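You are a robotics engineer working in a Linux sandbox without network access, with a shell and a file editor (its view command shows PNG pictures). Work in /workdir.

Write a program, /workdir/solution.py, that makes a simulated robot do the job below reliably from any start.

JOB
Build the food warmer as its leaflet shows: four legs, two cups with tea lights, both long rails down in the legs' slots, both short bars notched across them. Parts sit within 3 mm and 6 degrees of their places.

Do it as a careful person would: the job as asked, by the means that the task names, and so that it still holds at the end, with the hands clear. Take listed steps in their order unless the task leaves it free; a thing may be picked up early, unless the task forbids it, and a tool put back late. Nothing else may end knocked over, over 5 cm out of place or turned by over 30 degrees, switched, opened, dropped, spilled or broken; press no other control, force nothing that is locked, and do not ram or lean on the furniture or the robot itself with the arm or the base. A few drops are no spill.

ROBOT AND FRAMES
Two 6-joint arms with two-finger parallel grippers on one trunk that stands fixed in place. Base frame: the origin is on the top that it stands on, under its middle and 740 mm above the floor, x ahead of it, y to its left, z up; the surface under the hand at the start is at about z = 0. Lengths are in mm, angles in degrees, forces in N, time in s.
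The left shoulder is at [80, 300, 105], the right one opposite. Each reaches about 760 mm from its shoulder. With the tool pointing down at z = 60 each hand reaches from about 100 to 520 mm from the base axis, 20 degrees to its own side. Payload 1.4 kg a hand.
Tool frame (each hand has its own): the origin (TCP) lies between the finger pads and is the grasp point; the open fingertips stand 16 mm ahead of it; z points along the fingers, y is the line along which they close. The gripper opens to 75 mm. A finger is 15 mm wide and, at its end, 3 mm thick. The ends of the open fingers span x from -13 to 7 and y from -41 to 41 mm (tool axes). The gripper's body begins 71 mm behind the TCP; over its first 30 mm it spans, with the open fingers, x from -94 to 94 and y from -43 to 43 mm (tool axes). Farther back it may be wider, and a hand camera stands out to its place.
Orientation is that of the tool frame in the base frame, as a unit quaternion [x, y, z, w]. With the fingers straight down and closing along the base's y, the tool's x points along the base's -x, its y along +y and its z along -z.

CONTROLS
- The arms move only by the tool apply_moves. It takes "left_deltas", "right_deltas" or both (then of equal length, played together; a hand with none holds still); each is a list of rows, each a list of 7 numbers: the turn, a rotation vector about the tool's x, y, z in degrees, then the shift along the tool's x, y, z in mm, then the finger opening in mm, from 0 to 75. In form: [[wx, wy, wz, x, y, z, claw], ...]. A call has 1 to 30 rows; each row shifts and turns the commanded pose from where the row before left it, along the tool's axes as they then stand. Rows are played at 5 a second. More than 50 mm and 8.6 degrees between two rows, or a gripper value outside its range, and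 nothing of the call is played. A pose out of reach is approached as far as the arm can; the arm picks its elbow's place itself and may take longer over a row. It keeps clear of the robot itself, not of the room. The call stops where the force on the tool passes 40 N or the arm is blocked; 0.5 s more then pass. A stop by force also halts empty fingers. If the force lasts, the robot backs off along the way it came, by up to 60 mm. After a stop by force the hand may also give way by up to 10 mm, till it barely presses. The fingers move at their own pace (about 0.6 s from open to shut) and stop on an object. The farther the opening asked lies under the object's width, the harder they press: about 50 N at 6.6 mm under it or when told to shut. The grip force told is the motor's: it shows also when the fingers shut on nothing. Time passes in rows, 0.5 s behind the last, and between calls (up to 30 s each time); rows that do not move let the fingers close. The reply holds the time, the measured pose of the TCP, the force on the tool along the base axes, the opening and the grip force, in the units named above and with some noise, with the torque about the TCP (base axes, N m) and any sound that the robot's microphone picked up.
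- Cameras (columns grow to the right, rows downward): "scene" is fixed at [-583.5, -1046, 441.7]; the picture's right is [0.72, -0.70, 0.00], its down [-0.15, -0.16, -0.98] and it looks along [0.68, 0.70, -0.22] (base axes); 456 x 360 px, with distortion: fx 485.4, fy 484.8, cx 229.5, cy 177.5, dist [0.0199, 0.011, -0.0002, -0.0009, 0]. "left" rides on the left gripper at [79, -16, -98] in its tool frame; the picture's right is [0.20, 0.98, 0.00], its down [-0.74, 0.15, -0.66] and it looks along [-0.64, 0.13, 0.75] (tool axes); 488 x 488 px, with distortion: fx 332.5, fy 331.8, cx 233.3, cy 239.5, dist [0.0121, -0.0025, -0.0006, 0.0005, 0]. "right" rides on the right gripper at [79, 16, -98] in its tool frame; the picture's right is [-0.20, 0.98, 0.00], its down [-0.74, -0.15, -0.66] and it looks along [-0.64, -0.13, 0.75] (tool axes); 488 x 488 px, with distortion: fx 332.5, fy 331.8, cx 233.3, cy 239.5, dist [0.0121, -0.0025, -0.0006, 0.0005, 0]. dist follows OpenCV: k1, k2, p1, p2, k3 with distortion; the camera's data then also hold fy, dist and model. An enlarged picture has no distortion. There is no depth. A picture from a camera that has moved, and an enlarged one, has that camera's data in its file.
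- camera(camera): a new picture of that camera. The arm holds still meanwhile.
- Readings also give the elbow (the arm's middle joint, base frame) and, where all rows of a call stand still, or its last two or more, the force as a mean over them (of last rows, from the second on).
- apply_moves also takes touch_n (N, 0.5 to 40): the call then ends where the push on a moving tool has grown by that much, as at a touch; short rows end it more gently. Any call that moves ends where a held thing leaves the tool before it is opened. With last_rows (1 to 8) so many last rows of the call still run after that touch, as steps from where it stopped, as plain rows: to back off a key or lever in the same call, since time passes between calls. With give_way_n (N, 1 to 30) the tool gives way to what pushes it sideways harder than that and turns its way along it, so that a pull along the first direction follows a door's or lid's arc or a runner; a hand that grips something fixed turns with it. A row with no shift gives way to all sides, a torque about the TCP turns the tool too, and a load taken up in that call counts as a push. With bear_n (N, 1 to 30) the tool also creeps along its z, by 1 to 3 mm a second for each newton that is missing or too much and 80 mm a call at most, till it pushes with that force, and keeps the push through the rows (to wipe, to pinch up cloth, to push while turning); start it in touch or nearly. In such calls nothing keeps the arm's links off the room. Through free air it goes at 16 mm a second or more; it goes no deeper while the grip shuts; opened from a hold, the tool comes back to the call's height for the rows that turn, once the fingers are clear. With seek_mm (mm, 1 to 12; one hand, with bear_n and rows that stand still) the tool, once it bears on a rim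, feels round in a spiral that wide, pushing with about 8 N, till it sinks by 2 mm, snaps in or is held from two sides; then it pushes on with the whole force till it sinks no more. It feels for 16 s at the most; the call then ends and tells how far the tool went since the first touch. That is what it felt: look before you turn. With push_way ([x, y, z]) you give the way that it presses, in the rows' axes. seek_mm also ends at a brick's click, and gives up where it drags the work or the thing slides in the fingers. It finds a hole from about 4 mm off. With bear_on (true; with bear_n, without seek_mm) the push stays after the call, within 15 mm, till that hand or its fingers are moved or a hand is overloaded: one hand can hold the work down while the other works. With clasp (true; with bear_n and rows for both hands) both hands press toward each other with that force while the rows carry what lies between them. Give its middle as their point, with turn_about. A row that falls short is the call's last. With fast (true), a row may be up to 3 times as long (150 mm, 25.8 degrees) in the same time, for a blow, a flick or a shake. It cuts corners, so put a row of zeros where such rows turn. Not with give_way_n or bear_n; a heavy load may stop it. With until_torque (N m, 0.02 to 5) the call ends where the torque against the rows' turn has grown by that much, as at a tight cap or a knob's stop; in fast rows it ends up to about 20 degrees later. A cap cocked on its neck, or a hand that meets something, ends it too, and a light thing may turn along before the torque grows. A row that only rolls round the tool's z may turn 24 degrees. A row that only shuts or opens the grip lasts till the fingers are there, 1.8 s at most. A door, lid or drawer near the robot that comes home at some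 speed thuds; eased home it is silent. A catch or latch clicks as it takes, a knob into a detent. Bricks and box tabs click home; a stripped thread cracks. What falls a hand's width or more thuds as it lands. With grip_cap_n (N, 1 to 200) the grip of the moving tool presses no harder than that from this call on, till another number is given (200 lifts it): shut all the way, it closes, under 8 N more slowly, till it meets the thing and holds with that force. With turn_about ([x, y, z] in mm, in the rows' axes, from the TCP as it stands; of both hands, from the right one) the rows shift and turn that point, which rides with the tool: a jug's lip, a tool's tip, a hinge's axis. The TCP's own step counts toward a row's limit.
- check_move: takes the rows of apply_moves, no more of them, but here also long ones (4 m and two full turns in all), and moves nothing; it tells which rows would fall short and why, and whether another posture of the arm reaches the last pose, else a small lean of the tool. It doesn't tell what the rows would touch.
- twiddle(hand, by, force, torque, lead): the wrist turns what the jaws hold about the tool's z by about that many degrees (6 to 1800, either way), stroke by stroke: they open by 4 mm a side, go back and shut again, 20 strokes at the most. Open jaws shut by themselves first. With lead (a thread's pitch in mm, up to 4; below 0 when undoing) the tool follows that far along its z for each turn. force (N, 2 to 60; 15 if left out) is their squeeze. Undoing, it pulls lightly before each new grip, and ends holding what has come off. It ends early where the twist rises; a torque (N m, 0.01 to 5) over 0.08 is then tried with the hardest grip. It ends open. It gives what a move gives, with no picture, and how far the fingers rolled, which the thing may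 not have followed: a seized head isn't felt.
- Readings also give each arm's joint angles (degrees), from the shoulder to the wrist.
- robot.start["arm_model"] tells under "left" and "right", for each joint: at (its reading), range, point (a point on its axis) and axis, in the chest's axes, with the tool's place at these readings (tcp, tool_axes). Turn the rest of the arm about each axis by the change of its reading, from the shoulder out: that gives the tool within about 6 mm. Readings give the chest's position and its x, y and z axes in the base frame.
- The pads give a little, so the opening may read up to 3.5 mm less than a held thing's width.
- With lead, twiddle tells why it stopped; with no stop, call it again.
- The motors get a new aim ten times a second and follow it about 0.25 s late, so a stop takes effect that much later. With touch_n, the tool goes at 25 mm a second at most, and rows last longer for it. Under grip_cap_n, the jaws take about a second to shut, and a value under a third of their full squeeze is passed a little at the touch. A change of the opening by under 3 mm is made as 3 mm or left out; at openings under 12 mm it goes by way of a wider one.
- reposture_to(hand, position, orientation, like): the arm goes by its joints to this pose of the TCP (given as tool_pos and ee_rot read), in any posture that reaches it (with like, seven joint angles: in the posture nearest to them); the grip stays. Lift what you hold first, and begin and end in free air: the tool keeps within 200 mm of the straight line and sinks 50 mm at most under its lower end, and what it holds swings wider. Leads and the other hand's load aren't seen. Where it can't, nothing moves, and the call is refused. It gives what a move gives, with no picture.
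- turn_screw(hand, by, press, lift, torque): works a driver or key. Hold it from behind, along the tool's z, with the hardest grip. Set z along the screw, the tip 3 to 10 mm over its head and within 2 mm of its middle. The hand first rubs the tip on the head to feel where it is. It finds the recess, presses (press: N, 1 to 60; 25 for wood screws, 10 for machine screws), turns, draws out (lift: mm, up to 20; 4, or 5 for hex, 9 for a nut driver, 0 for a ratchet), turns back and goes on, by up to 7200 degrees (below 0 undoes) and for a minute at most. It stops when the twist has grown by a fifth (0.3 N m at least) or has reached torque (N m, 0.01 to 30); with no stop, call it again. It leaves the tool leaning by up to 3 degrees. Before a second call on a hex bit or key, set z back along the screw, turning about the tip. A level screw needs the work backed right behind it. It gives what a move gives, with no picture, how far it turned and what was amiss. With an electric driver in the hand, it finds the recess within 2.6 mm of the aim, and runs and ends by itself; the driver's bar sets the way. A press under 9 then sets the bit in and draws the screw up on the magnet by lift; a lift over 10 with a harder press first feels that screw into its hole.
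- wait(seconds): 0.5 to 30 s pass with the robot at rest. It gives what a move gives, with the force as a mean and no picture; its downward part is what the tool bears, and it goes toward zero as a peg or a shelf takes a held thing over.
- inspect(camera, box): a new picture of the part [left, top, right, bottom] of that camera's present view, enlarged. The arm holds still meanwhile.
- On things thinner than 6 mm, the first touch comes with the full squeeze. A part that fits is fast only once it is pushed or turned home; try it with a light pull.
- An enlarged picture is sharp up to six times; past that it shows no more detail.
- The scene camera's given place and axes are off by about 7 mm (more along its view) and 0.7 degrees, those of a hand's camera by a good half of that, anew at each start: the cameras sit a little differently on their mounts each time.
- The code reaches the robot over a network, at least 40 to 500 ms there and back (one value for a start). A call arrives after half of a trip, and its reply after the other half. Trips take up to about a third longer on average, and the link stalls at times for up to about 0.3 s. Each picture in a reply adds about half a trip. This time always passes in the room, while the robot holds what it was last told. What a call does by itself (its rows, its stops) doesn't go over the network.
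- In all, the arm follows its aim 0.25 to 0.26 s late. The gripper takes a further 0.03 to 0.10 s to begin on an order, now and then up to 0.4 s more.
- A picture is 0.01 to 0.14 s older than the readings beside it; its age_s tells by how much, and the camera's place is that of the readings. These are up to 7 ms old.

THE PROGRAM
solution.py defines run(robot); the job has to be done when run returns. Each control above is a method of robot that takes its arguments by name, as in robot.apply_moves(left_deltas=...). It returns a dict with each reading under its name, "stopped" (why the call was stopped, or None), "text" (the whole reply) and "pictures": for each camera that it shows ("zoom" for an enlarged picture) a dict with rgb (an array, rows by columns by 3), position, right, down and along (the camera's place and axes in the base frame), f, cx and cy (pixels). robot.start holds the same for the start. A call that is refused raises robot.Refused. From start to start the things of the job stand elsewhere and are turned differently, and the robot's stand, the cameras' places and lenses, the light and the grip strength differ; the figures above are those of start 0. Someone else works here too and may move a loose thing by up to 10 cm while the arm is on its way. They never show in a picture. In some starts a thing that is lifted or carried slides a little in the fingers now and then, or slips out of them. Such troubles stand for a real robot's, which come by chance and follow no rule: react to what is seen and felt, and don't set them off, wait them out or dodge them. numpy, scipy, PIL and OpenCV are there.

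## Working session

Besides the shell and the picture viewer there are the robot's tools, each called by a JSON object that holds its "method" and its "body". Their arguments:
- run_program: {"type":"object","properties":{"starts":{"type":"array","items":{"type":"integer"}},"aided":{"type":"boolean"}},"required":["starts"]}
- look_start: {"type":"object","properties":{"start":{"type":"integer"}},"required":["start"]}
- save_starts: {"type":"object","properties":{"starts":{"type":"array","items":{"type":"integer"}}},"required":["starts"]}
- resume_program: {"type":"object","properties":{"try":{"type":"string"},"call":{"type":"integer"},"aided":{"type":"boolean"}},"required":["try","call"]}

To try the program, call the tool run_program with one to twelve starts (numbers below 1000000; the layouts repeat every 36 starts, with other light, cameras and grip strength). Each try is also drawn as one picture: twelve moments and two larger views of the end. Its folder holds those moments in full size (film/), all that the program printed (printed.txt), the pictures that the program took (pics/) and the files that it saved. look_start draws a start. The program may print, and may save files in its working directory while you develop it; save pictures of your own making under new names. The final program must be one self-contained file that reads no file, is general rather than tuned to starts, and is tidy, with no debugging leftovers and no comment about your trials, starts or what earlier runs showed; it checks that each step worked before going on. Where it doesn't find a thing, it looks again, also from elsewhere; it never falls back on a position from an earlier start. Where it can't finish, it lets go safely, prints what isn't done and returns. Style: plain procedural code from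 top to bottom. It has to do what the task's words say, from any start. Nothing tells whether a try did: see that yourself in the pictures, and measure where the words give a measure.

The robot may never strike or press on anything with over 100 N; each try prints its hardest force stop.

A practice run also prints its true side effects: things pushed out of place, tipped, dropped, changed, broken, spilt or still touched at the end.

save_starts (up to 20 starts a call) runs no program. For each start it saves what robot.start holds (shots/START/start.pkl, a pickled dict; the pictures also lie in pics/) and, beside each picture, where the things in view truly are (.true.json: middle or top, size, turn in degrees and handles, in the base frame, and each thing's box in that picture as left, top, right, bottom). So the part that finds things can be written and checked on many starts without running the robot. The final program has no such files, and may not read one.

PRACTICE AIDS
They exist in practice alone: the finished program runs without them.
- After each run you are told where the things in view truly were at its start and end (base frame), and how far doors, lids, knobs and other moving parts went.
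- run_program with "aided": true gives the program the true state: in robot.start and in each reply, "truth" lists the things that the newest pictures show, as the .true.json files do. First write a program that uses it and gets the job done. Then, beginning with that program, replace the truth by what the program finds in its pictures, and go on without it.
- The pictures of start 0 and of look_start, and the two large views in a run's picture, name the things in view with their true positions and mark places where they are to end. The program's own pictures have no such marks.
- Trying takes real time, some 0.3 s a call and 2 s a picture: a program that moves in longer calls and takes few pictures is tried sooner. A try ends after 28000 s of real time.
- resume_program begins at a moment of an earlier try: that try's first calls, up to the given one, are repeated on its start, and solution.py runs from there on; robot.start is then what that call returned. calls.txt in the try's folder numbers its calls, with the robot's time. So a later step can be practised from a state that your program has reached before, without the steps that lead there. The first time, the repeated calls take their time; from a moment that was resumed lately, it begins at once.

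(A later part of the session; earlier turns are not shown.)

```bash
cd /workdir; sed -n '/^RESTS/,/^def find(/p' src/f_find.py; ls runs/030_start36/looked*; source tools/rng.sh; rng 030_start36 205 214 170;  rng 030_start36 341 362 170
```

```text
RESTS = dict(
    base=[((DARK, GREY), (13,), 112, 80, 0.1, [np.eye(4)])],
    cup=[((RED,), (4, 16), 21, 21, 1, [np.eye(4)])],
    light=[((WHITE,), (24,), 17, 17, 1, [np.eye(4)])],
    leg=[((BRASS,), (36, 56, 76), 9, 9, 1, list(shift(0, 0, 7) @ turn(2, np.arange(0, 180, 30)))),
         ((BRASS,), (12,), 44, 9, 3, LYING)],
    rail=[((GREY, WHITE), (27,), 112, 4, 0.5, [shift(0, 0, 4)]), ((GREY, WHITE), (6,), 112, 12, 10, FLAT)],
    bar=[((COPPER,), (14, 26), 80, 4, 0.5, [shift(0, 0, 4)]), ((COPPER,), (6,), 80, 12, 10, FLAT)])
# For a part that lies any way: its colours, its half length and width, and its turns about its middle when it lies along x.
TUMBLED = [turn(2, yaw) @ turn(0, tilt) for tilt in range(0, 181, 45) for yaw in range(0, 360 if tilt % 180 else 1, 60)]
ROLLED = list(turn(0, np.arange(0, 360, 45)))
STRAY = dict(cup=((RED,), 20, 20, TUMBLED), light=((GREY, WHITE), 16, 16, TUMBLED),
             leg=((BRASS,), 44, 10, [roll @ turn(1, end) for roll in ROLLED[:4] for end in (90, -90)]),
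             rail=((GREY, WHITE), 112, 12, ROLLED), bar=((COPPER,), 80, 12, ROLLED))


def paint(labels, view, corners, label):
    """Gives one label to all pixels that a convex solid covers or nearly covers."""
    corners = corners[at(inv(view["pose"]), corners)[:, 2] > 5]
    if len(corners) > 2:
        outline = cv2.convexHull(pixels(view, corners).clip(-9000, 9000).astype(np.int32))
        cv2.fillConvexPoly(labels, outline, label)
        cv2.polylines(labels, [outline], True, label, 9)


def colour_labels(view):
    """Names the colour of each pixel, judged against the wood of the table."""
    logs = np.log(smooth(view))
    red, blue, light = logs[..., 0] - logs[..., 1], logs[..., 2] - logs[..., 1], logs.mean(2)
    wood = (np.abs(red + blue / 2 - 0.02) < 0.1) & (np.abs(blue + 0.31) < 0.13)
    if wood.sum() < 2000:
        return np.zeros(wood.shape, np.uint8)
    blue = blue - np.median(blue[wood])
    red = red - np.median(red[wood]) + blue / 2
    share = cv2.blur(wood.astype(np.float32), (91, 91))
    light = light - (cv2.blur(light * wood, (91, 91)) + 0.02 * np.median(light[wood])) / (share + 0.02)
    rough = cv2.morphologyEx(cv2.blur(light, (3, 3)), cv2.MORPH_GRADIENT, np.ones((5, 5))) > 0.13
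    labels = np.select([(red > 0.3) & (blue > -0.07), (red > 0.14) & (blue <= -0.07), blue < -0.24,
                        (blue > 0.15) & (light < -0.45), (blue > 0.15) & (light > 0.3), blue > 0.15, rough],
                       [RED, COPPER, BRASS, DARK, WHITE, GREY, SEAM], WOOD).astype(np.uint8)
    v, u = np.indices(labels.shape)
    rays = unit(np.dstack([u - view["centre"][0], v - view["centre"][1], np.full(u.shape, view["focal"])]))
    labels[rays @ view["pose"][2, :3] > -0.5] = UNSEEN
    shoulder, elbow = (60, 300 * SIDE[view["hand"]], 0), links(view["hand"], view["joints"])[0]
    arm = [rim(48, 0, 12) + shoulder, rim(55, 150, 12) + shoulder, at(elbow, rim(45, -100, 12))]
    for corners in [corners for corners, _ in view["gripper"]] + [np.r_[arm[0], arm[1]], np.r_[arm[1], arm[2]]]:
        paint(labels, view, corners, UNSEEN)
    return labels


def from_above(views, colours, heights):
    """A map of the table: in what share of the views each spot has these colours at these heights."""
    hits, looks = np.zeros(GRID_SHAPE, np.float32), np.zeros(GRID_SHAPE, np.float32)
    for view, z in itertools.product(views, heights):
        if "labels" not in view:
            view["labels"] = colour_labels(view)
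        lens = np.array([[view["focal"], 0, view["centre"][0]], [0, view["focal"], view["centre"][1]], [0, 0, 1]])
        to_picture = lens @ (inv(view["pose"]) @ shift(0, 0, z))[:3, [0, 1, 3]] @ GRID
        labels = cv2.warpPerspective(view["labels"], to_picture, GRID_SHAPE[::-1], flags=cv2.WARP_INVERSE_MAP)
        hits += np.isin(np.arange(9), colours)[labels]
        looks += labels != UNSEEN
    return hits / (looks + 0.1)


def cell(point):
    return (inv(GRID) @ (point[0], point[1], 1))[:2].astype(int)


def patches(evidence, half_length, half_width):
    """The places and turns at which a patch of this size stands out from what lies around it, with their scores."""
    reach = int(np.hypot(half_length, half_width)) // 2 + 8
    x, y = np.indices((2 * reach + 1,) * 2) * 2.0 - 2 * reach
    best, best_yaw = np.full(GRID_SHAPE, -1, np.float32), np.zeros(GRID_SHAPE)
    for yaw in np.arange(0, 180, 360 / half_length) if half_length > half_width else [0]:
        cos, sin = np.cos(np.radians(yaw)), np.sin(np.radians(yaw))
        outside = np.maximum(np.abs(x * cos + y * sin) - half_length, np.abs(y * cos - x * sin) - half_width)
        inner, ring = outside < 0, (outside > 5) & (outside < 13)
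        score = cv2.filter2D(evidence, -1, inner / inner.sum() - 1.3 * ring / ring.sum())
        best_yaw[score > best] = yaw
        best = np.maximum(best, score)
    found = []
    while best[:-15].max() > 0.2 and len(found) < 8:
        row, column = np.unravel_index(best[:-15].argmax(), GRID_SHAPE)
        pose = shift(*(GRID @ (column, row, 1))[:2], 0) @ turn(2, best_yaw[row, column])
        found.append((best[row, column], pose))
        ends = at(pose, [(half_length - half_width, 0, 0), (half_width - half_length, 0, 0)])
        cv2.line(best, cell(ends[0]), cell(ends[1]), -1, 2 * half_width + 8)
    return found


def middle(kind, pose):
    return at(pose, (0, 0, SIZE[kind][2] / 2))


def best_views(views, kind, pose):
    """The views that show a good deal of a thing, the best first."""
    counts = [len(edge_points(view, SHAPES[kind], pose, view["gripper"], 4)[0]) for view in views]
    return [views[i] for i in np.argsort(counts)[::-1] if counts[i] > max(15, max(counts) / 4)]


def resting_guesses(kind, views):
    """For each patch of a part's colour on the table: its score, the poses that would explain it, and their doubt."""
    found = []
    for colours, heights, half_length, half_width, lean, poses in RESTS[kind]:
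        yaw = 2.5 if half_length > half_width else 12 if kind == "leg" else 0.1
        covariance = doubt((5, 4, 4, lean, min(lean, 2), yaw), inv(poses[0]))
        found += [(score - (norm(patch[:2, 3] - base_pose()[:2, 3]) / 900) ** 2, patch @ np.array(poses), covariance)
                  for score, patch in patches(from_above(views, colours, heights), half_length, half_width)]
    return sorted(found, key=lambda guess: -guess[0])


def stray_guesses(kind, views):
    """The same for a part that may lean or lie on something: lines in space on which the views agree that its colour shows."""
    random, (colours, half_length, half_width, turns) = state["random"], STRAY[kind]
    views = [dict(view, labels=colour_labels(view)) for view in views]
    for view, part in itertools.product(views, of_kind(kind)):
        for corners, _ in placed(SHAPES[kind][1], pose_of(part)):
            paint(view["labels"], view, corners, WOOD)
    evidence = np.array([cv2.blur(from_above(views, colours, (z,)), (3, 3)) for z in range(0, 120, 4)])
    inner = [(x, 0, 0) for x in np.linspace(4 - half_length, half_length - 4, 9)]
    outer = [(x, s * (half_width + 10), 0) for x, _, _ in inner[::2] for s in (1, -1)] + [(s * (half_length + 10), 0, 0) for s in (1, -1)]
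    level, row, column = random.choice(np.argwhere(evidence >= min(0.55, evidence.max())), 80000).T
    lines = shift(GRID[0, 2] + 2 * row, GRID[1, 2] + 2 * column, 4 * level) @ turn(2, random.uniform(0, 180, len(row)))
    lines = lines @ turn(1, random.normal(0, 20, len(row)))
    for size in (6, 4, 3, 2, 1, 0):
        x, y, z = np.moveaxis(at(lines, inner + outer), -1, 0)
        spots = np.rint([z / 4, (x - GRID[0, 2]) / 2, (y - GRID[1, 2]) / 2]).astype(int)
        values = evidence.flat[np.ravel_multi_index(spots, evidence.shape, mode="clip")] * (z > -4)
        scores = values[:, :9].mean(1) - values[:, 9:].mean(1) - z.mean(1) / 600
        order = np.argsort(-scores)
        order = order[np.sort(np.unique(lines[order, :2, 3] // 8, axis=0, return_index=True)[1])[:300]]
        lines, scores = lines[order], scores[order]
        if size:
            steps = random.normal(size=(40, len(lines), 6)) * (1, 1, 1, 0, 60 / half_length, 60 / half_length) * size
            lines = np.r_[lines, (lines @ twist(steps.reshape(-1, 6)).reshape(40, -1, 4, 4)).reshape(-1, 4, 4)]
    found, to_foot = [], shift(0, 0, -SIZE[kind][2] / 2)
    deviations = (5, 5, 5, 18, 18, 0.1) if SIZE[kind][3] else (5, 5, 6, 7, 7, 15) if kind == "leg" else (6, 5, 5, 15, 3, 3)
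    for score, line in zip(scores, lines):
        if score > 0.2 and all(norm(line[:2, 3] - middle(kind, guesses[0])[:2]) > 30 for _, guesses, _ in found):
            line = shift(*line[:3, 3]) if SIZE[kind][3] else line
            found.append((score, line @ np.array(turns) @ to_foot, doubt(deviations, inv(to_foot))))
    return found


def agreed_pose(kind, views, guesses, covariance):
    """The pose near one of the guesses on which the best views agree, and the share of its edges that they show."""
    views, others = best_views(views, kind, guesses[0])[:3], solids_near(middle(kind, guesses[0]))
    results = [(guesses[0], 0)]
    for view in views:
        pose, _, share = fit([view], SHAPES[kind], guesses, covariance, others)
        if share > max(results[-1][1] - 0.1, ENOUGH[kind]):
            alike = doubt((6, 6, 3, 1.5, 1.5, 1.5), inv(pose) @ shift(*middle(kind, pose)))
            shares = [fit([other], SHAPES[kind], [pose], alike, others)[2] for other in views if other is not view]
            results = sorted(results + [(pose, np.mean([share, *shares, max(shares, default=share)]))], key=lambda result: result[1])
    return results[-1]


def find(kind, views, strays):
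runs/030_start36/looked_0214.pkl
runs/030_start36/looked_0230.pkl
runs/030_start36/looked_0256.pkl
runs/030_start36/looked_0265.pkl
runs/030_start36/looked_0279.pkl
runs/030_start36/looked_0304.pkl
runs/030_start36/looked_0313.pkl
runs/030_start36/looked_0353.pkl
runs/030_start36/looked_0362.pkl
runs/030_start36/looked_0372.pkl
runs/030_start36/looked_0397.pkl
runs/030_start36/looked_0406.pkl
runs/030_start36/looked_0432.pkl
runs/030_start36/looked_0441.pkl
runs/030_start36/looked_0480.pkl
runs/030_start36/looked_0505.pkl
runs/030_start36/looked_0513.pkl
runs/030_start36/looked_0539.pkl
runs/030_start36/looked_0548.pkl
runs/030_start36/looked_0573.pkl
runs/030_start36/looked_0582.pkl
runs/030_start36/looked_0607.pkl
[205 478s] fit 221 warmer share 0.52 off [-0.57 -0.69 0.78 -0.32 0.86 0.26]
[205 479s] fit 222 warmer share 0.52 off [-0.61 -0.76 0.82 -0.34 0.9 0.29]
[205 480s] fit 223 light share 0.12 off [0.07 -0.09 0.06 -0.01 0.18 0. ]
[205 482s] fit 224 light share 0.29 off [2.93 5.22 7.76 -2.81 3.34 -0.01]
[205 482s] CHECK light 0.12 [-0.76 0.12 0.06 -0.01 0.18 0. ] free 0.29 [-1.1 5.93 47.34 -10.77 -2.75 43.78]
[205 482s] TROUBLE a light does not sit in its place
[205 482s] CK 205 placed 3 held []
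[205 482s] travel left gap 30 0 1 0 [-13.27 -8.46 19.45 64.47 -28.13 -87.15]
[207 486s] travel left gap 30 0 1 0 [-50.81 -5.75 11.44 69.85 9.28 93.02]
[210 490s] travel left gap 30 0 1 0 [-46.24 5.44 -2.45 76.7 4.28 11.93]
[212 492s] travel left gap 30 0 1 0 [-18.54 8.64 -3.28 79.32 -24.09 -31.41]
[214 496s] fit 225 light share 0.50 off [-3.54 3.53 -1.49 -0.06 -0.03 -0. ]
[214 497s] fit 226 light share 0.29 off [0.54 -2.77 0.47 -0.06 0.06 0. ]
[214 497s] fit 227 light share 0 off [-0. 0. -0. 0. 0. 0.]
[214 497s] fit 228 light share 0.34 off [-5.62 -2.44 0.89 0.02 -0.05 0. ]
[214 497s] fit 229 light share 0.50 off [1.53 6.56 -0.32 -0.04 0.03 -0. ]
[214 498s] fit 230 light share 0.35 off [2.33 3.02 -0.05 -0.03 -0.01 0. ]
[214 498s] fit 231 light share 0.36 off [1.9 -0.36 1.17 -0.03 0.05 0. ]
[214 498s] fit 232 light share 0.49 off [-5.87 4.46 -0.72 -0.01 -0.01 -0. ]
[214 499s] fit 233 light share 0.35 off [-7.72 -2.22 -0.02 -0.04 0.01 0. ]
[214 499s] fit 234 light share 0.11 off [-4.04 -3.65 -0. 0.24 -0.08 -0. ]
[214 499s] fit 235 light share 0.17 off [-3.3 -2.72 1.5 0.01 -0.1 -0. ]
[214 500s] fit 236 light share 0.10 off [2.88 1.34 1.21 -0.02 0.02 0. ]
[214 500s] fit 237 light share 0.15 off [1.52 -5.49 6.39 0.16 0.18 0. ]
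[214 500s] fit 238 light share 0.15 off [-1.09 -0.95 -0.07 0.17 0.03 0. ]
[214 500s] fit 239 light share 0.14 off [-0.44 1.79 -2.26 -0.04 -0.04 0. ]
[214 501s] fit 240 light share 0.47 off [-0.99 2.98 0.94 15.18 -7.23 0.22]
[214 501s] fit 241 light share 0.37 off [4.47 1.26 -1.55 0.03 0.12 0. ]
[214 501s] fit 242 light share 0 off [-0. 0. -0. -0. -0. 0.]
[214 502s] fit 243 light share 0.52 off [-1.96 -2.82 -8.61 -3.82 8.79 -0.33]
[214 502s] fit 244 light share 0.54 off [8.94 -0.09 -0.82 0.11 -0.4 0. ]
[214 502s] fit 245 light share 0.46 off [2.96 0.04 1.58 0.05 -0.05 -0. ]
[214 503s] fit 246 light share 0.60 off [2.56 -4.13 -5.65 -8.78 -3.01 -0.04]
[214 503s] fit 247 light share 0.45 off [1.59 0.22 -3.84 0.13 -0.11 0. ]
[214 503s] fit 248 light share 0.52 off [-6.53 0.65 -1.38 0.16 0.39 -0. ]
[214 504s] fit 249 light share 0.44 off [-1.64 -1.25 -2.44 -5.09 -0.84 -0.01]
[214 504s] PARTS cup(353,-20) e[-0. -0. 0.] y0 t0 cup(339,59) e[-1. 0. 0.] y0 t0 light(352,-20) e[0. 0. 0.] y0 t0 leg(424,293) e[0. 1. -1.] y-2 t0 leg(474,216) e[3. 1. -1
[214 504s] jobs light [('right', 3, (14.6))]
[214 504s] travel left gap 30 0 1 0 [60. -12. -18. 76. -36. -108.]
[341 872s] fit 452 warmer share 0.51 off [-0.21 0.94 -0.62 0.17 0.49 0.22]
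[341 873s] fit 453 warmer share 0.51 off [-0.25 1.01 -0.7 0.2 0.55 0.27]
[341 874s] fit 454 light share 0.16 off [-0.78 -1.7 -0.23 -0.03 -0.07 -0. ]
[341 875s] fit 455 light share 0.45 off [-0.96 2.06 -5.92 1.91 -2.05 0.01]
[341 876s] CHECK light 0.16 [-1.61 -1.49 -0.23 -0.03 -0.07 -0. ] free 0.45 [-0.4 -9.92 29.39 -174.61 -0.14 2.31]
[341 876s] TROUBLE a light does not sit in its place
[341 876s] CK 341 placed 3 held []
[341 876s] travel right gap 30 0 1 0 [-60. -12. -18. 76. 36. 108.]
[343 879s] travel left gap 30 0 1 0 [-63.85 8.19 0.87 78.8 21.77 86.32]
[346 885s] travel left gap 30 0 1 0 [-22.54 -14.16 21.82 62.71 -18.73 -101.74]
[349 889s] travel left gap 30 0 1 0 [-37.93 1.73 1.61 74.29 -5.05 -7.37]
[351 891s] travel left gap 30 0 1 0 [-22.9 6.37 -3.23 79.74 -19.52 -54.45]
[353 894s] fit 456 light share 0.52 off [-6.87 -1.24 -0.63 0.04 -0.07 0. ]
[353 894s] fit 457 light share 0.43 off [2.99 2.66 0.22 0.02 0.03 0. ]
[353 894s] fit 458 light share 0.47 off [3. 1.72 0.22 -0.02 0.04 -0. ]
[353 894s] fit 459 light share 0.37 off [-3.47 1.59 -0.8 -0. -0.04 0. ]
[353 894s] fit 460 light share 0.44 off [-3.38 0.46 -0.84 0.03 -0.03 0. ]
[353 895s] fit 461 light share 0.54 off [-3.55 -1.82 -0.05 0.04 0.01 0. ]
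[353 895s] fit 462 light share 0.40 off [-0.19 1.11 0.02 0.05 0.01 -0. ]
[353 897s] fit 463 light share 0.45 off [3.01 3.43 1.4 18.74 -2.49 0.02]
[353 897s] fit 464 light share 0.37 off [-4.04 0.8 -0.84 0.08 0.01 0. ]
[353 897s] fit 465 light share 0.34 off [-3.12 0.89 -0.94 0.06 0.08 0. ]
[353 899s] fit 466 light share 0.43 off [0.08 -3.48 -11.26 -5.6 -7.39 0.38]
[353 899s] fit 467 light share 0.43 off [-3.87 0.05 -0.93 0.34 -0.03 -0. ]
[353 900s] fit 468 light share 0.50 off [0.89 0.03 0.6 0.1 -0.05 0. ]
[353 901s] fit 469 light share 0.49 off [0.18 -4.29 -9.51 -8.98 -5.45 0.21]
[353 902s] fit 470 light share 0.34 off [-2.58 0.2 -2.12 0.27 0.24 0. ]
[353 902s] fit 471 light share 0.40 off [-0.4 0.02 -0.65 0.22 -0.27 0. ]
[353 903s] fit 472 light share 0.27 off [-0.71 3.38 6.33 7.78 -5.72 -0.21]
[353 904s] fit 473 light share 0.28 off [0.3 -2.44 1.91 -4.4 -9.97 -0.48]
[353 906s] fit 474 light share 0.46 off [-0.27 0.44 -8.39 -1.98 -1.69 -0.01]
[353 906s] fit 475 light share 0.27 off [5.75 -1.5 0.08 -0.51 -0.53 -0. ]
[353 908s] fit 476 light share 0.58 off [0.57 -3.22 -4.94 -13.14 -0.16 0.03]
[353 908s] fit 477 light share 0.22 off [3.2 -1.14 -0.31 0.25 0.21 0. ]
[353 908s] PARTS cup(353,-20) e[0. -0. 0.] y0 t0 cup(339,59) e[-1. 0. 0.] y0 t0 light(352,-20) e[0. -0. 0.] y0 t0 leg(424,293) e[0. 1. -1.] y-2 t0 leg(474,216) e[3. 1. -1
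[353 908s] jobs light []
[353 908s] clearing light 0
[353 911s] TROUBLE no light is within reach
[353 911s] CK 353 placed 3 held []
[353 911s] travel left gap 30 0 1 0 [-15.32 11.09 -4.29 79.09 -26.89 -74.34]
[355 917s] travel left gap 30 0 1 0 [-58.65 -0.62 2.64 77.21 19.12 110.85]
[358 921s] travel left gap 30 0 1 0 [-63.21 4.23 -1.62 80.36 21.52 10.74]
[360 924s] travel left gap 30 0 1 0 [-19. -13.39 24.51 57.85 -22.2 -105.1 ]
[362 928s] fit 478 light share 0.45 off [-4.66 1.05 -0.79 0. -0.05 0. ]
[362 929s] fit 479 light share 0.52 off [-2.27 -0.26 -0.01 0.02 0. 0. ]
[362 929s] fit 480 light share 0.49 off [-3.01 -2.63 0.19 0.05 0.01 -0. ]
[362 929s] fit 481 light share 0.40 off [-5.03 3.01 -0.4 -0.07 -0.05 -0. ]
[362 929s] fit 482 light share 0.42 off [2.78 2.96 0.34 -0.03 0.08 0. ]
[362 930s] fit 483 light share 0.36 off [-1.05 -2.56 0.29 0. 0.06 0. ]
[362 930s] fit 484 light share 0.35 off [-6.06 0.36 -0.2 -0.02 -0.06 -0. ]
[362 931s] fit 485 light share 0.61 off [1.45 -0.13 -3.44 7.85 -1.85 0.01]
[362 932s] fit 486 light share 0.48 off [-1.13 -0.43 -2. 0.27 0.08 -0. ]
[362 932s] fit 487 light share 0.50 off [-3.62 -0.22 -1.39 0.2 0.17 -0. ]
[362 933s] fit 488 light share 0.44 off [1.03 -0.51 -0.35 -16.17 16.23 0.04]
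[362 934s] fit 489 light share 0.44 off [-0.98 0.7 -0.5 -0.04 0.03 -0. ]
[362 934s] fit 490 light share 0.49 off [1.75 2.63 -0.92 -0.07 0.07 0. ]
[362 935s] fit 491 light share 0.48 off [-1.51 -0.17 -4.89 8.03 8.34 0.07]
[362 935s] fit 492 light share 0.62 off [3.22 0.36 1.89 0.08 -0.06 0. ]
[362 935s] fit 493 light share 0.46 off [1.77 -0.16 -0.4 0.25 -0.09 0. ]
[362 937s] fit 494 light share 0.56 off [1.7 6.32 -3.36 31.65 -1.48 -0.24]
[362 937s] fit 495 light share 0.21 off [1.56 -0.87 -1.17 0.19 0.05 0. ]
[362 938s] fit 496 light share 0.31 off [-0.8 0.39 -7.39 -1.7 -0.25 -0.01]
[362 938s] fit 497 light share 0.34 off [9.32 -1.59 0.12 -0.1 -0.42 0. ]
[362 938s] PARTS cup(353,-20) e[0. -0. 0.] y0 t0 cup(339,59) e[-1. 0. 0.] y0 t0 light(352,-20) e[0. -0. 0.] y0 t0 leg(424,293) e[0. 1. -1.] y-2 t0 leg(474,216) e[3. 1. -1
[362 938s] jobs light []
[362 938s] clearing light 0
[362 940s] TROUBLE no light is within reach
[362 940s] CK 362 placed 3 held []
[362 940s] travel left gap 30 0 1 0 [-62.32 6.31 3.22 75.29 22.73 103.26]
```

```bash
cd /workdir; python tools/gm.py 4 030_start36 223.0 224.1 240.0 243.0 246.0 476.0 485.0 492.0; cat src/b_models.py; sed -n '/^def edge_points/,$p' src/c_fit.py
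```

```text
# ---------------------------------------------------------------- the shapes of parts and fingers

def edge(start, end, radius=0, outward=(0, 0, 0)):
    """With a radius it is the outline of a rounded edge, which shows only toward the outward side."""
    return [np.r_[start, end, radius, outward]]


def loop(points):
    return [e for a, b in zip(points, np.roll(points, -1, 0)) for e in edge(a, b)]


def circle(radius, z, centre=(0, 0)):
    return loop(rim(radius * 1.001, z, 48, centre))


def square(half, z, centre=(0, 0)):
    return loop([(centre[0] + a * half, centre[1] + b * half, z) for a, b in CORNERS])


def base_shape():
    edges, solids = [], [box((-111, -79, 1), (111, 79, 12)), box((-109, -77, 0), (109, 77, 13))]
    for s in (1, -1):
        edges += edge((-109, s * 77, 10), (109, s * 77, 10), 3, (0, s * 0.7, 0.7))
        edges += edge((s * 109, -77, 10), (s * 109, 77, 10), 3, (s * 0.7, 0, 0.7))
        edges += circle(27.1, 19.1, (s * 40, 0)) + circle(24.3, 19.1, (s * 40, 0))
    for x, y in np.multiply(CORNERS, (90, 56)):
        edges += square(13.73, 35, (x, y)) + square(9.55, 35, (x, y))
        for a, b in np.multiply(CORNERS, 13.73):
            edges += edge((x + a, y + b, 16), (x + a, y + b, 35))
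        solids.append(box((x - 13.73, y - 13.73, 13), (x + 13.73, y + 13.73, 35)))
    return edges, solids


def cup_shape():
    return circle(23.5, 20) + circle(20.77, 20) + circle(23.5, 1.3), [drum(23.4, 1.3, 19.9, count=32)]


def light_shape():
    """The wick counts several times over, since it alone tells which way up the light is."""
    wick = edge((0, 0, 25), (0, 0, 30), 0.72) + edge((0, 0, 30), (0, 0, 25), 0.72)
    return circle(19, 23.7) + circle(18.3, 24) + circle(19, 0.65) + 4 * wick, [drum(18.95, 0.65, 23.6, count=32)]


def leg_shape():
    edges, solids = square(8.78, 2) + 2 * square(8.78, 73.9), [box((-8.78, -8.78, 2), (8.78, 8.78, 73.9))]
    for a, b in np.multiply(CORNERS, 8.78):
        edges += edge((a, b, 2), (a, b, 86.5)) + edge((a, 0.418 * b, 73.9), (a, 0.418 * b, 86.5))
    for side in (6.23, -6.23):
        foot, neck, top = ([(a * x, side + b * y, z) for a, b in CORNERS] for x, y, z in
                           ((8.78, 2.55, 73.9), (8.78, 2.55, 86.5), (7.5, 1.27, 88)))
        edges += loop(neck) + loop(top)
        solids.append(hull(foot + neck + top))
    return edges, solids


def strip_shape(half_outline, blocks):
    """A flat part 6 mm thick, from half of its outline and the blocks (x0, x1, z0, z1) that fill that half.
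    The short edges count several times over, since they alone tell where it is along its length."""
    outline = half_outline + [(-x, z) for x, z in half_outline[::-1]]
    edges = [e for y in (3, -3) for e in loop([(x, y, z) for x, z in outline])]
    edges += [e for e in edges if abs(e[5] - e[2]) > 3] + 3 * [e for x, z in outline for e in edge((x, -3, z), (x, 3, z))]
    return edges, [box((s * x0, -3, z0), (s * x1, 3, z1)) for x0, x1, z0, z1 in blocks for s in (1, -1)]


def rail_shape():
    outline = [(78.4, 0), (80, 1.6), (80, 4), (100, 4), (100, 1.6), (101.6, 0), (112, 0), (112, 20.2), (108.2, 24),
               (46.7, 24), (45.7, 23), (45.7, 11.6), (38.3, 11.6), (38.3, 23), (37.3, 24)]
    return strip_shape(outline, [(0, 37.3, 0, 24), (0, 78.4, 0, 11.6), (46.7, 108.2, 4, 24), (101.6, 112, 0, 20.2)])


def bar_shape():
    outline = [(51.1, 0), (52.3, 1.2), (52.3, 12.4), (59.7, 12.4), (59.7, 1.2), (60.9, 0), (80, 0), (80, 20.2), (76.2, 24)]
    return strip_shape(outline, [(0, 51.1, 0, 24), (0, 76.2, 12.4, 24), (60.9, 80, 0, 20.2)])


def finger_shape(opening):
    """The edges of both fingers, and the solids of the gripper that its camera sees, in the tool frame."""
    lines = [((7.36, -0.06, 4), (7.26, 3.25, -50)), ((7.5, 3.28, 12), (7.43, 6.66, -7)),
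             ((7.69, 7.57, -13), (7.81, 21.17, -46)), ((-17.15, 0.04, 0), (-54.72, 2.49, -42))]
    lines += [((6.25, 0.6, 16), (6.25, 1.9, 16))] * 3
    edges, solids = [], [box((-94, -44, -85), (6, 44, -63))]
    for s in (1, -1):
        for line in lines:
            edges += edge(*(np.add(line, (0, opening / 2, 0)) * (1, s, 1)))
        solids += placed(FINGER[s], shift(0, s * opening / 2, 0))
    return np.array(edges), solids


def finger_solids(s):
    levels = [(15, -4, 0, 2.5), (-10, -25, 0.8, 6.5), (-46, -58, 2.7, 20), (-62, -94, 3.5, 22)]
    rings = [[(x, s * y, z) for x in (back, 7) for y in (inner, outer)] for z, back, inner, outer in levels]
    return [hull(a + b) for a, b in zip(rings, rings[1:])]


FINGER = {s: finger_solids(s) for s in (1, -1)}
SHAPES = {kind: (np.array(edges), solids) for kind, (edges, solids) in
          dict(base=base_shape(), cup=cup_shape(), light=light_shape(), leg=leg_shape(), rail=rail_shape(),
               bar=bar_shape()).items()}
# The foot of a held leg counts several times over, since it has to meet the socket.
HELD_SHAPES = dict(SHAPES, leg=(np.r_[SHAPES["leg"][0], 3 * square(8.78, 2)], SHAPES["leg"][1]))
def edge_points(view, shape, pose, blockers, spacing, border=4):
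    """Points on the visible edges of a shape, in its own frame, and the edges' directions there."""
    edges, solids = shape
    eye = at(inv(pose), view["pose"][:3, 3])
    length = norm(pixels(view, at(pose, edges[:, :3])) - pixels(view, at(pose, edges[:, 3:6])), axis=1)
    count = np.clip(length / spacing + np.arange(len(edges)) * 0.618 % 1, 0, 150).astype(int)
    rows = np.repeat(edges, count, 0)
    share = (np.arange(len(rows)) - np.repeat(np.cumsum(count) - count, count) + 0.5) / np.repeat(count, count)
    along = rows[:, 3:6] - rows[:, :3]
    points = rows[:, :3] + along * share[:, None]
    across = unit(np.cross(along, points - eye))
    facing = (across * rows[:, 7:]).sum(1)
    points += across * np.where(facing < 0, -rows[:, 6], rows[:, 6])[:, None]
    keep = in_sight(view, at(pose, points), blockers, border) & ((np.abs(facing) > 0.7) | ~rows[:, 7:].any(1))
    keep[keep] = ~hidden(points[keep], eye, solids, -0.15)
    return points[keep], unit(along[keep])


def edge_geometry(view, points, along, pose):
    """Where edge points lie in the picture, their normals there, and how far a twist moves them that way."""
    uv = pixels(view, at(pose, points))
    normals = unit(pixels(view, at(pose, points + 0.1 * along)) - uv)[:, ::-1] * (-1, 1)
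    in_camera = inv(view["pose"]) @ pose
    local = at(in_camera, points)
    slope = np.c_[normals, -(normals * local[:, :2]).sum(1) / local[:, 2]] * view["focal"] / local[:, 2:]
    slope = slope @ in_camera[:3, :3]
    return uv, normals, np.c_[slope, np.radians(np.cross(points, slope))]


def crowding(uv, points, along):
    """How many of a shape's edges coincide in the picture at each edge point."""
    i, j = cKDTree(uv).query_pairs(2.4, output_type="ndarray").T
    other_edge = norm(np.cross(points[i] - points[j], along[i]), axis=1) > 1
    return 1 + np.bincount(np.r_[i[other_edge], j[other_edge]], minlength=len(uv))


def edges_across(view, uv, normals, reach):
    """The offsets and strengths of the picture's edges along each normal."""
    steps = np.arange(-reach - 1, reach + 1.01, 0.5)
    colours = 0
    for aside in (-1.5, 0, 1.5):
        spots = (uv + aside * normals[:, ::-1] * (1, -1))[:, None] + steps[:, None] * normals[:, None]
        colours += cv2.remap(view["image"], spots.astype(np.float32), None, cv2.INTER_CUBIC,
                             borderMode=cv2.BORDER_REPLICATE) / 3
    change = (colours[:, 2:] - colours[:, :-2]) / colours[:, 1:-1]
    contrast = np.sqrt(change.mean(2) ** 2 + 9 * change.var(2))
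    linear = contrast * colours.mean(2)[:, 1:-1] ** 2
    before, here, after = linear[:, :-2], linear[:, 1:-1], linear[:, 2:]
    peak, contrast = (here > before) & (here >= after), contrast[:, 1:-1]
    offsets = steps[2:-2] + 0.25 * (before - after) / np.minimum(before - 2 * here + after, -1e-9) * peak
    return offsets, peak * contrast ** 2 / (contrast ** 2 + 0.03 ** 2) * np.minimum(contrast / 0.15 + 0.4, 1)


def edge_maps(view, spread):
    """For each of twelve directions, how much of an edge there is within so many pixels."""
    maps = view["maps"]
    if not maps:
        logs = np.log(view["image"])
        logs = logs + 2 * (logs - logs.mean(2, keepdims=True))
        dx, dy = cv2.Sobel(logs, cv2.CV_32F, 1, 0) / 8, cv2.Sobel(logs, cv2.CV_32F, 0, 1) / 8
        cos, sin = (cv2.GaussianBlur(m.mean(2), (0, 0), 1) for m in (dx * dx - dy * dy, 2 * dx * dy))
        size = np.hypot(cos, sin) + 1e-9
        strength = size / (size + 0.025 ** 2) * np.minimum(1.3 * size / cv2.dilate(size, np.ones((5, 5))), 1)
        match = (np.maximum(cos * np.cos(a) + sin * np.sin(a), 0) / size for a in np.arange(12) * np.pi / 6)
        maps[0] = [(255 * strength * np.square(m * m)).astype(np.uint8) for m in match]
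    if spread not in maps:
        disc = cv2.getStructuringElement(cv2.MORPH_ELLIPSE, (2 * spread + 1,) * 2)
        wide = [cv2.GaussianBlur(cv2.dilate(m, disc), (0, 0), 0.5 + spread / 2) for m in maps[0]]
        maps[spread] = np.pad(wide, ((0, 0), (1, 1), (1, 1)), constant_values=38)
    return maps[spread]


def search(view, shape, guess, covariance, blockers, keep):
    """The few poses within the given doubt at which the shape's edges best meet the picture's."""
    random = np.random.default_rng(0)
    points, along = edge_points(view, shape, guess, blockers, 5, -10)
    if len(points) < 8:
        return [guess]
    chosen = random.permutation(len(points))[:160]
    points = points[chosen]
    _, normals, slopes = edge_geometry(view, points, along[chosen], guess)
    direction = np.round(np.arctan2(normals[:, 1], normals[:, 0]) * 12 / np.pi).astype(int) % 12
    variances, axes = np.linalg.eigh(covariance)
    scale = (axes * np.sqrt(variances.clip(0))).T

    def score(trials, spread):
        maps, uv = edge_maps(view, spread), pixels(view, at(guess @ twist(trials @ scale), points))
        spots = np.rint(uv + 1).astype(int).clip(0, np.array(maps.shape[:0:-1]) - 1)
        return maps[direction, spots[..., 1], spots[..., 0]].mean(1) / 255 - 0.004 * (trials ** 2).sum(1)

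    metric = scale @ slopes.T @ slopes @ scale.T / len(points)
    trials = random.normal(size=(2500, 6)) * np.linspace(0, 2, 2500)[:, None] ** 0.4
    for spread in [s for s in (12, 6, 3, 1) if s < max(0.8 * np.sqrt(np.trace(metric)), 2)]:
        stride = np.linalg.cholesky(inv(metric / (0.6 * spread) ** 2 + 4 * np.eye(6))).T
        trials = trials[np.argsort(-score(trials, spread))[:30]]
        for size in (1, 1, 1, 0.5, 0.5):
            near = trials[:, None] + size * random.normal(size=(30, 24, 6)) @ stride
            near[:, 0] = trials
            scores = score(near.reshape(-1, 6), spread).reshape(30, -1)
            trials = near[np.arange(30), scores.argmax(1)]
    best = []
    for trial in trials[np.argsort(-scores.max(1))]:
        if all((trial - other) @ metric @ (trial - other) > 4 for other in best):
            best.append(trial)
    return [guess @ twist(trial @ scale) for trial in best[:keep]]


def refine(views, shape, pose, guess, covariance, blockers, widths):
    """Draws a pose onto the pictures' edges. Gives its merit, the pose, its covariance and the share of edges found."""
    prior = inv(covariance + 1e-6 * np.eye(6))
    for width in widths:
        found = []
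        for view, solids in zip(views, blockers):
            points, along = edge_points(view, shape, pose, solids, 4)
            if len(points) > 2:
                uv, normals, slopes = edge_geometry(view, points, along, pose)
                found.append((slopes, crowding(uv, points, along), *edges_across(view, uv, normals, int(3 * width + 1))))
        if not found:
            return -30, guess, covariance, 0
        slopes, crowds, offsets, strengths = (np.concatenate(column) for column in zip(*found))
        step, off_guess = np.zeros(6), untwist(inv(guess) @ pose)
        for _ in range(6):
            votes = strengths * np.exp(-0.5 * ((offsets - (slopes @ step)[:, None]) / width) ** 2)
            weight = 1 / (votes.sum(1) + 0.25) / (2 * width) ** 2 / crowds
            information = slopes.T @ (slopes * (weight * votes.sum(1))[:, None]) + prior
            step = np.linalg.solve(information, slopes.T @ (weight * (votes * offsets).sum(1)) - prior @ off_guess)
        pose = pose @ twist(step)
    merit = ((votes.max(1) - 0.3 - 0.003 * off_guess @ prior @ off_guess) / crowds).sum()
    return merit, pose, inv(information), votes.max(1).sum() / (len(votes) + 10)


def fit(views, shape, guesses, covariance, others=()):
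    """The best pose of a shape near one of the guesses, its covariance, and the share of its edges that were found.
    The views are of one scene, the widest first, and each narrows the search for the next."""
    views = [dict(view, image=smooth(view), maps={}) for view in views]
    blockers, best = [view["gripper"] + list(others) for view in views], []
    for guess in guesses:
        results = [(0, guess, covariance / 25, 0)]
        for count, view in enumerate(views):
            keep = 1 + 4 // len(guesses) // len(results)
            results = [refine(views[:count + 1], shape, start, guess, covariance, blockers, widths)
                       for _, pose, spread, _ in results for scope, widths in ((25, FINE), (400, FINE if count else COARSE))
                       for start in search(view, shape, pose, narrower(scope * spread, 2 * covariance), blockers[count], keep)]
            results = sorted(results, key=lambda result: -result[0])[:2 if len(guesses) < 3 else 1]
        best.append(results[0])
    dbg.fitted(views, shape, max(best, key=lambda result: result[0])[1:], blockers, guesses[np.argmax([b[0] for b in best])], covariance)  #DBG
    return max(best, key=lambda result: result[0])[1:]
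```

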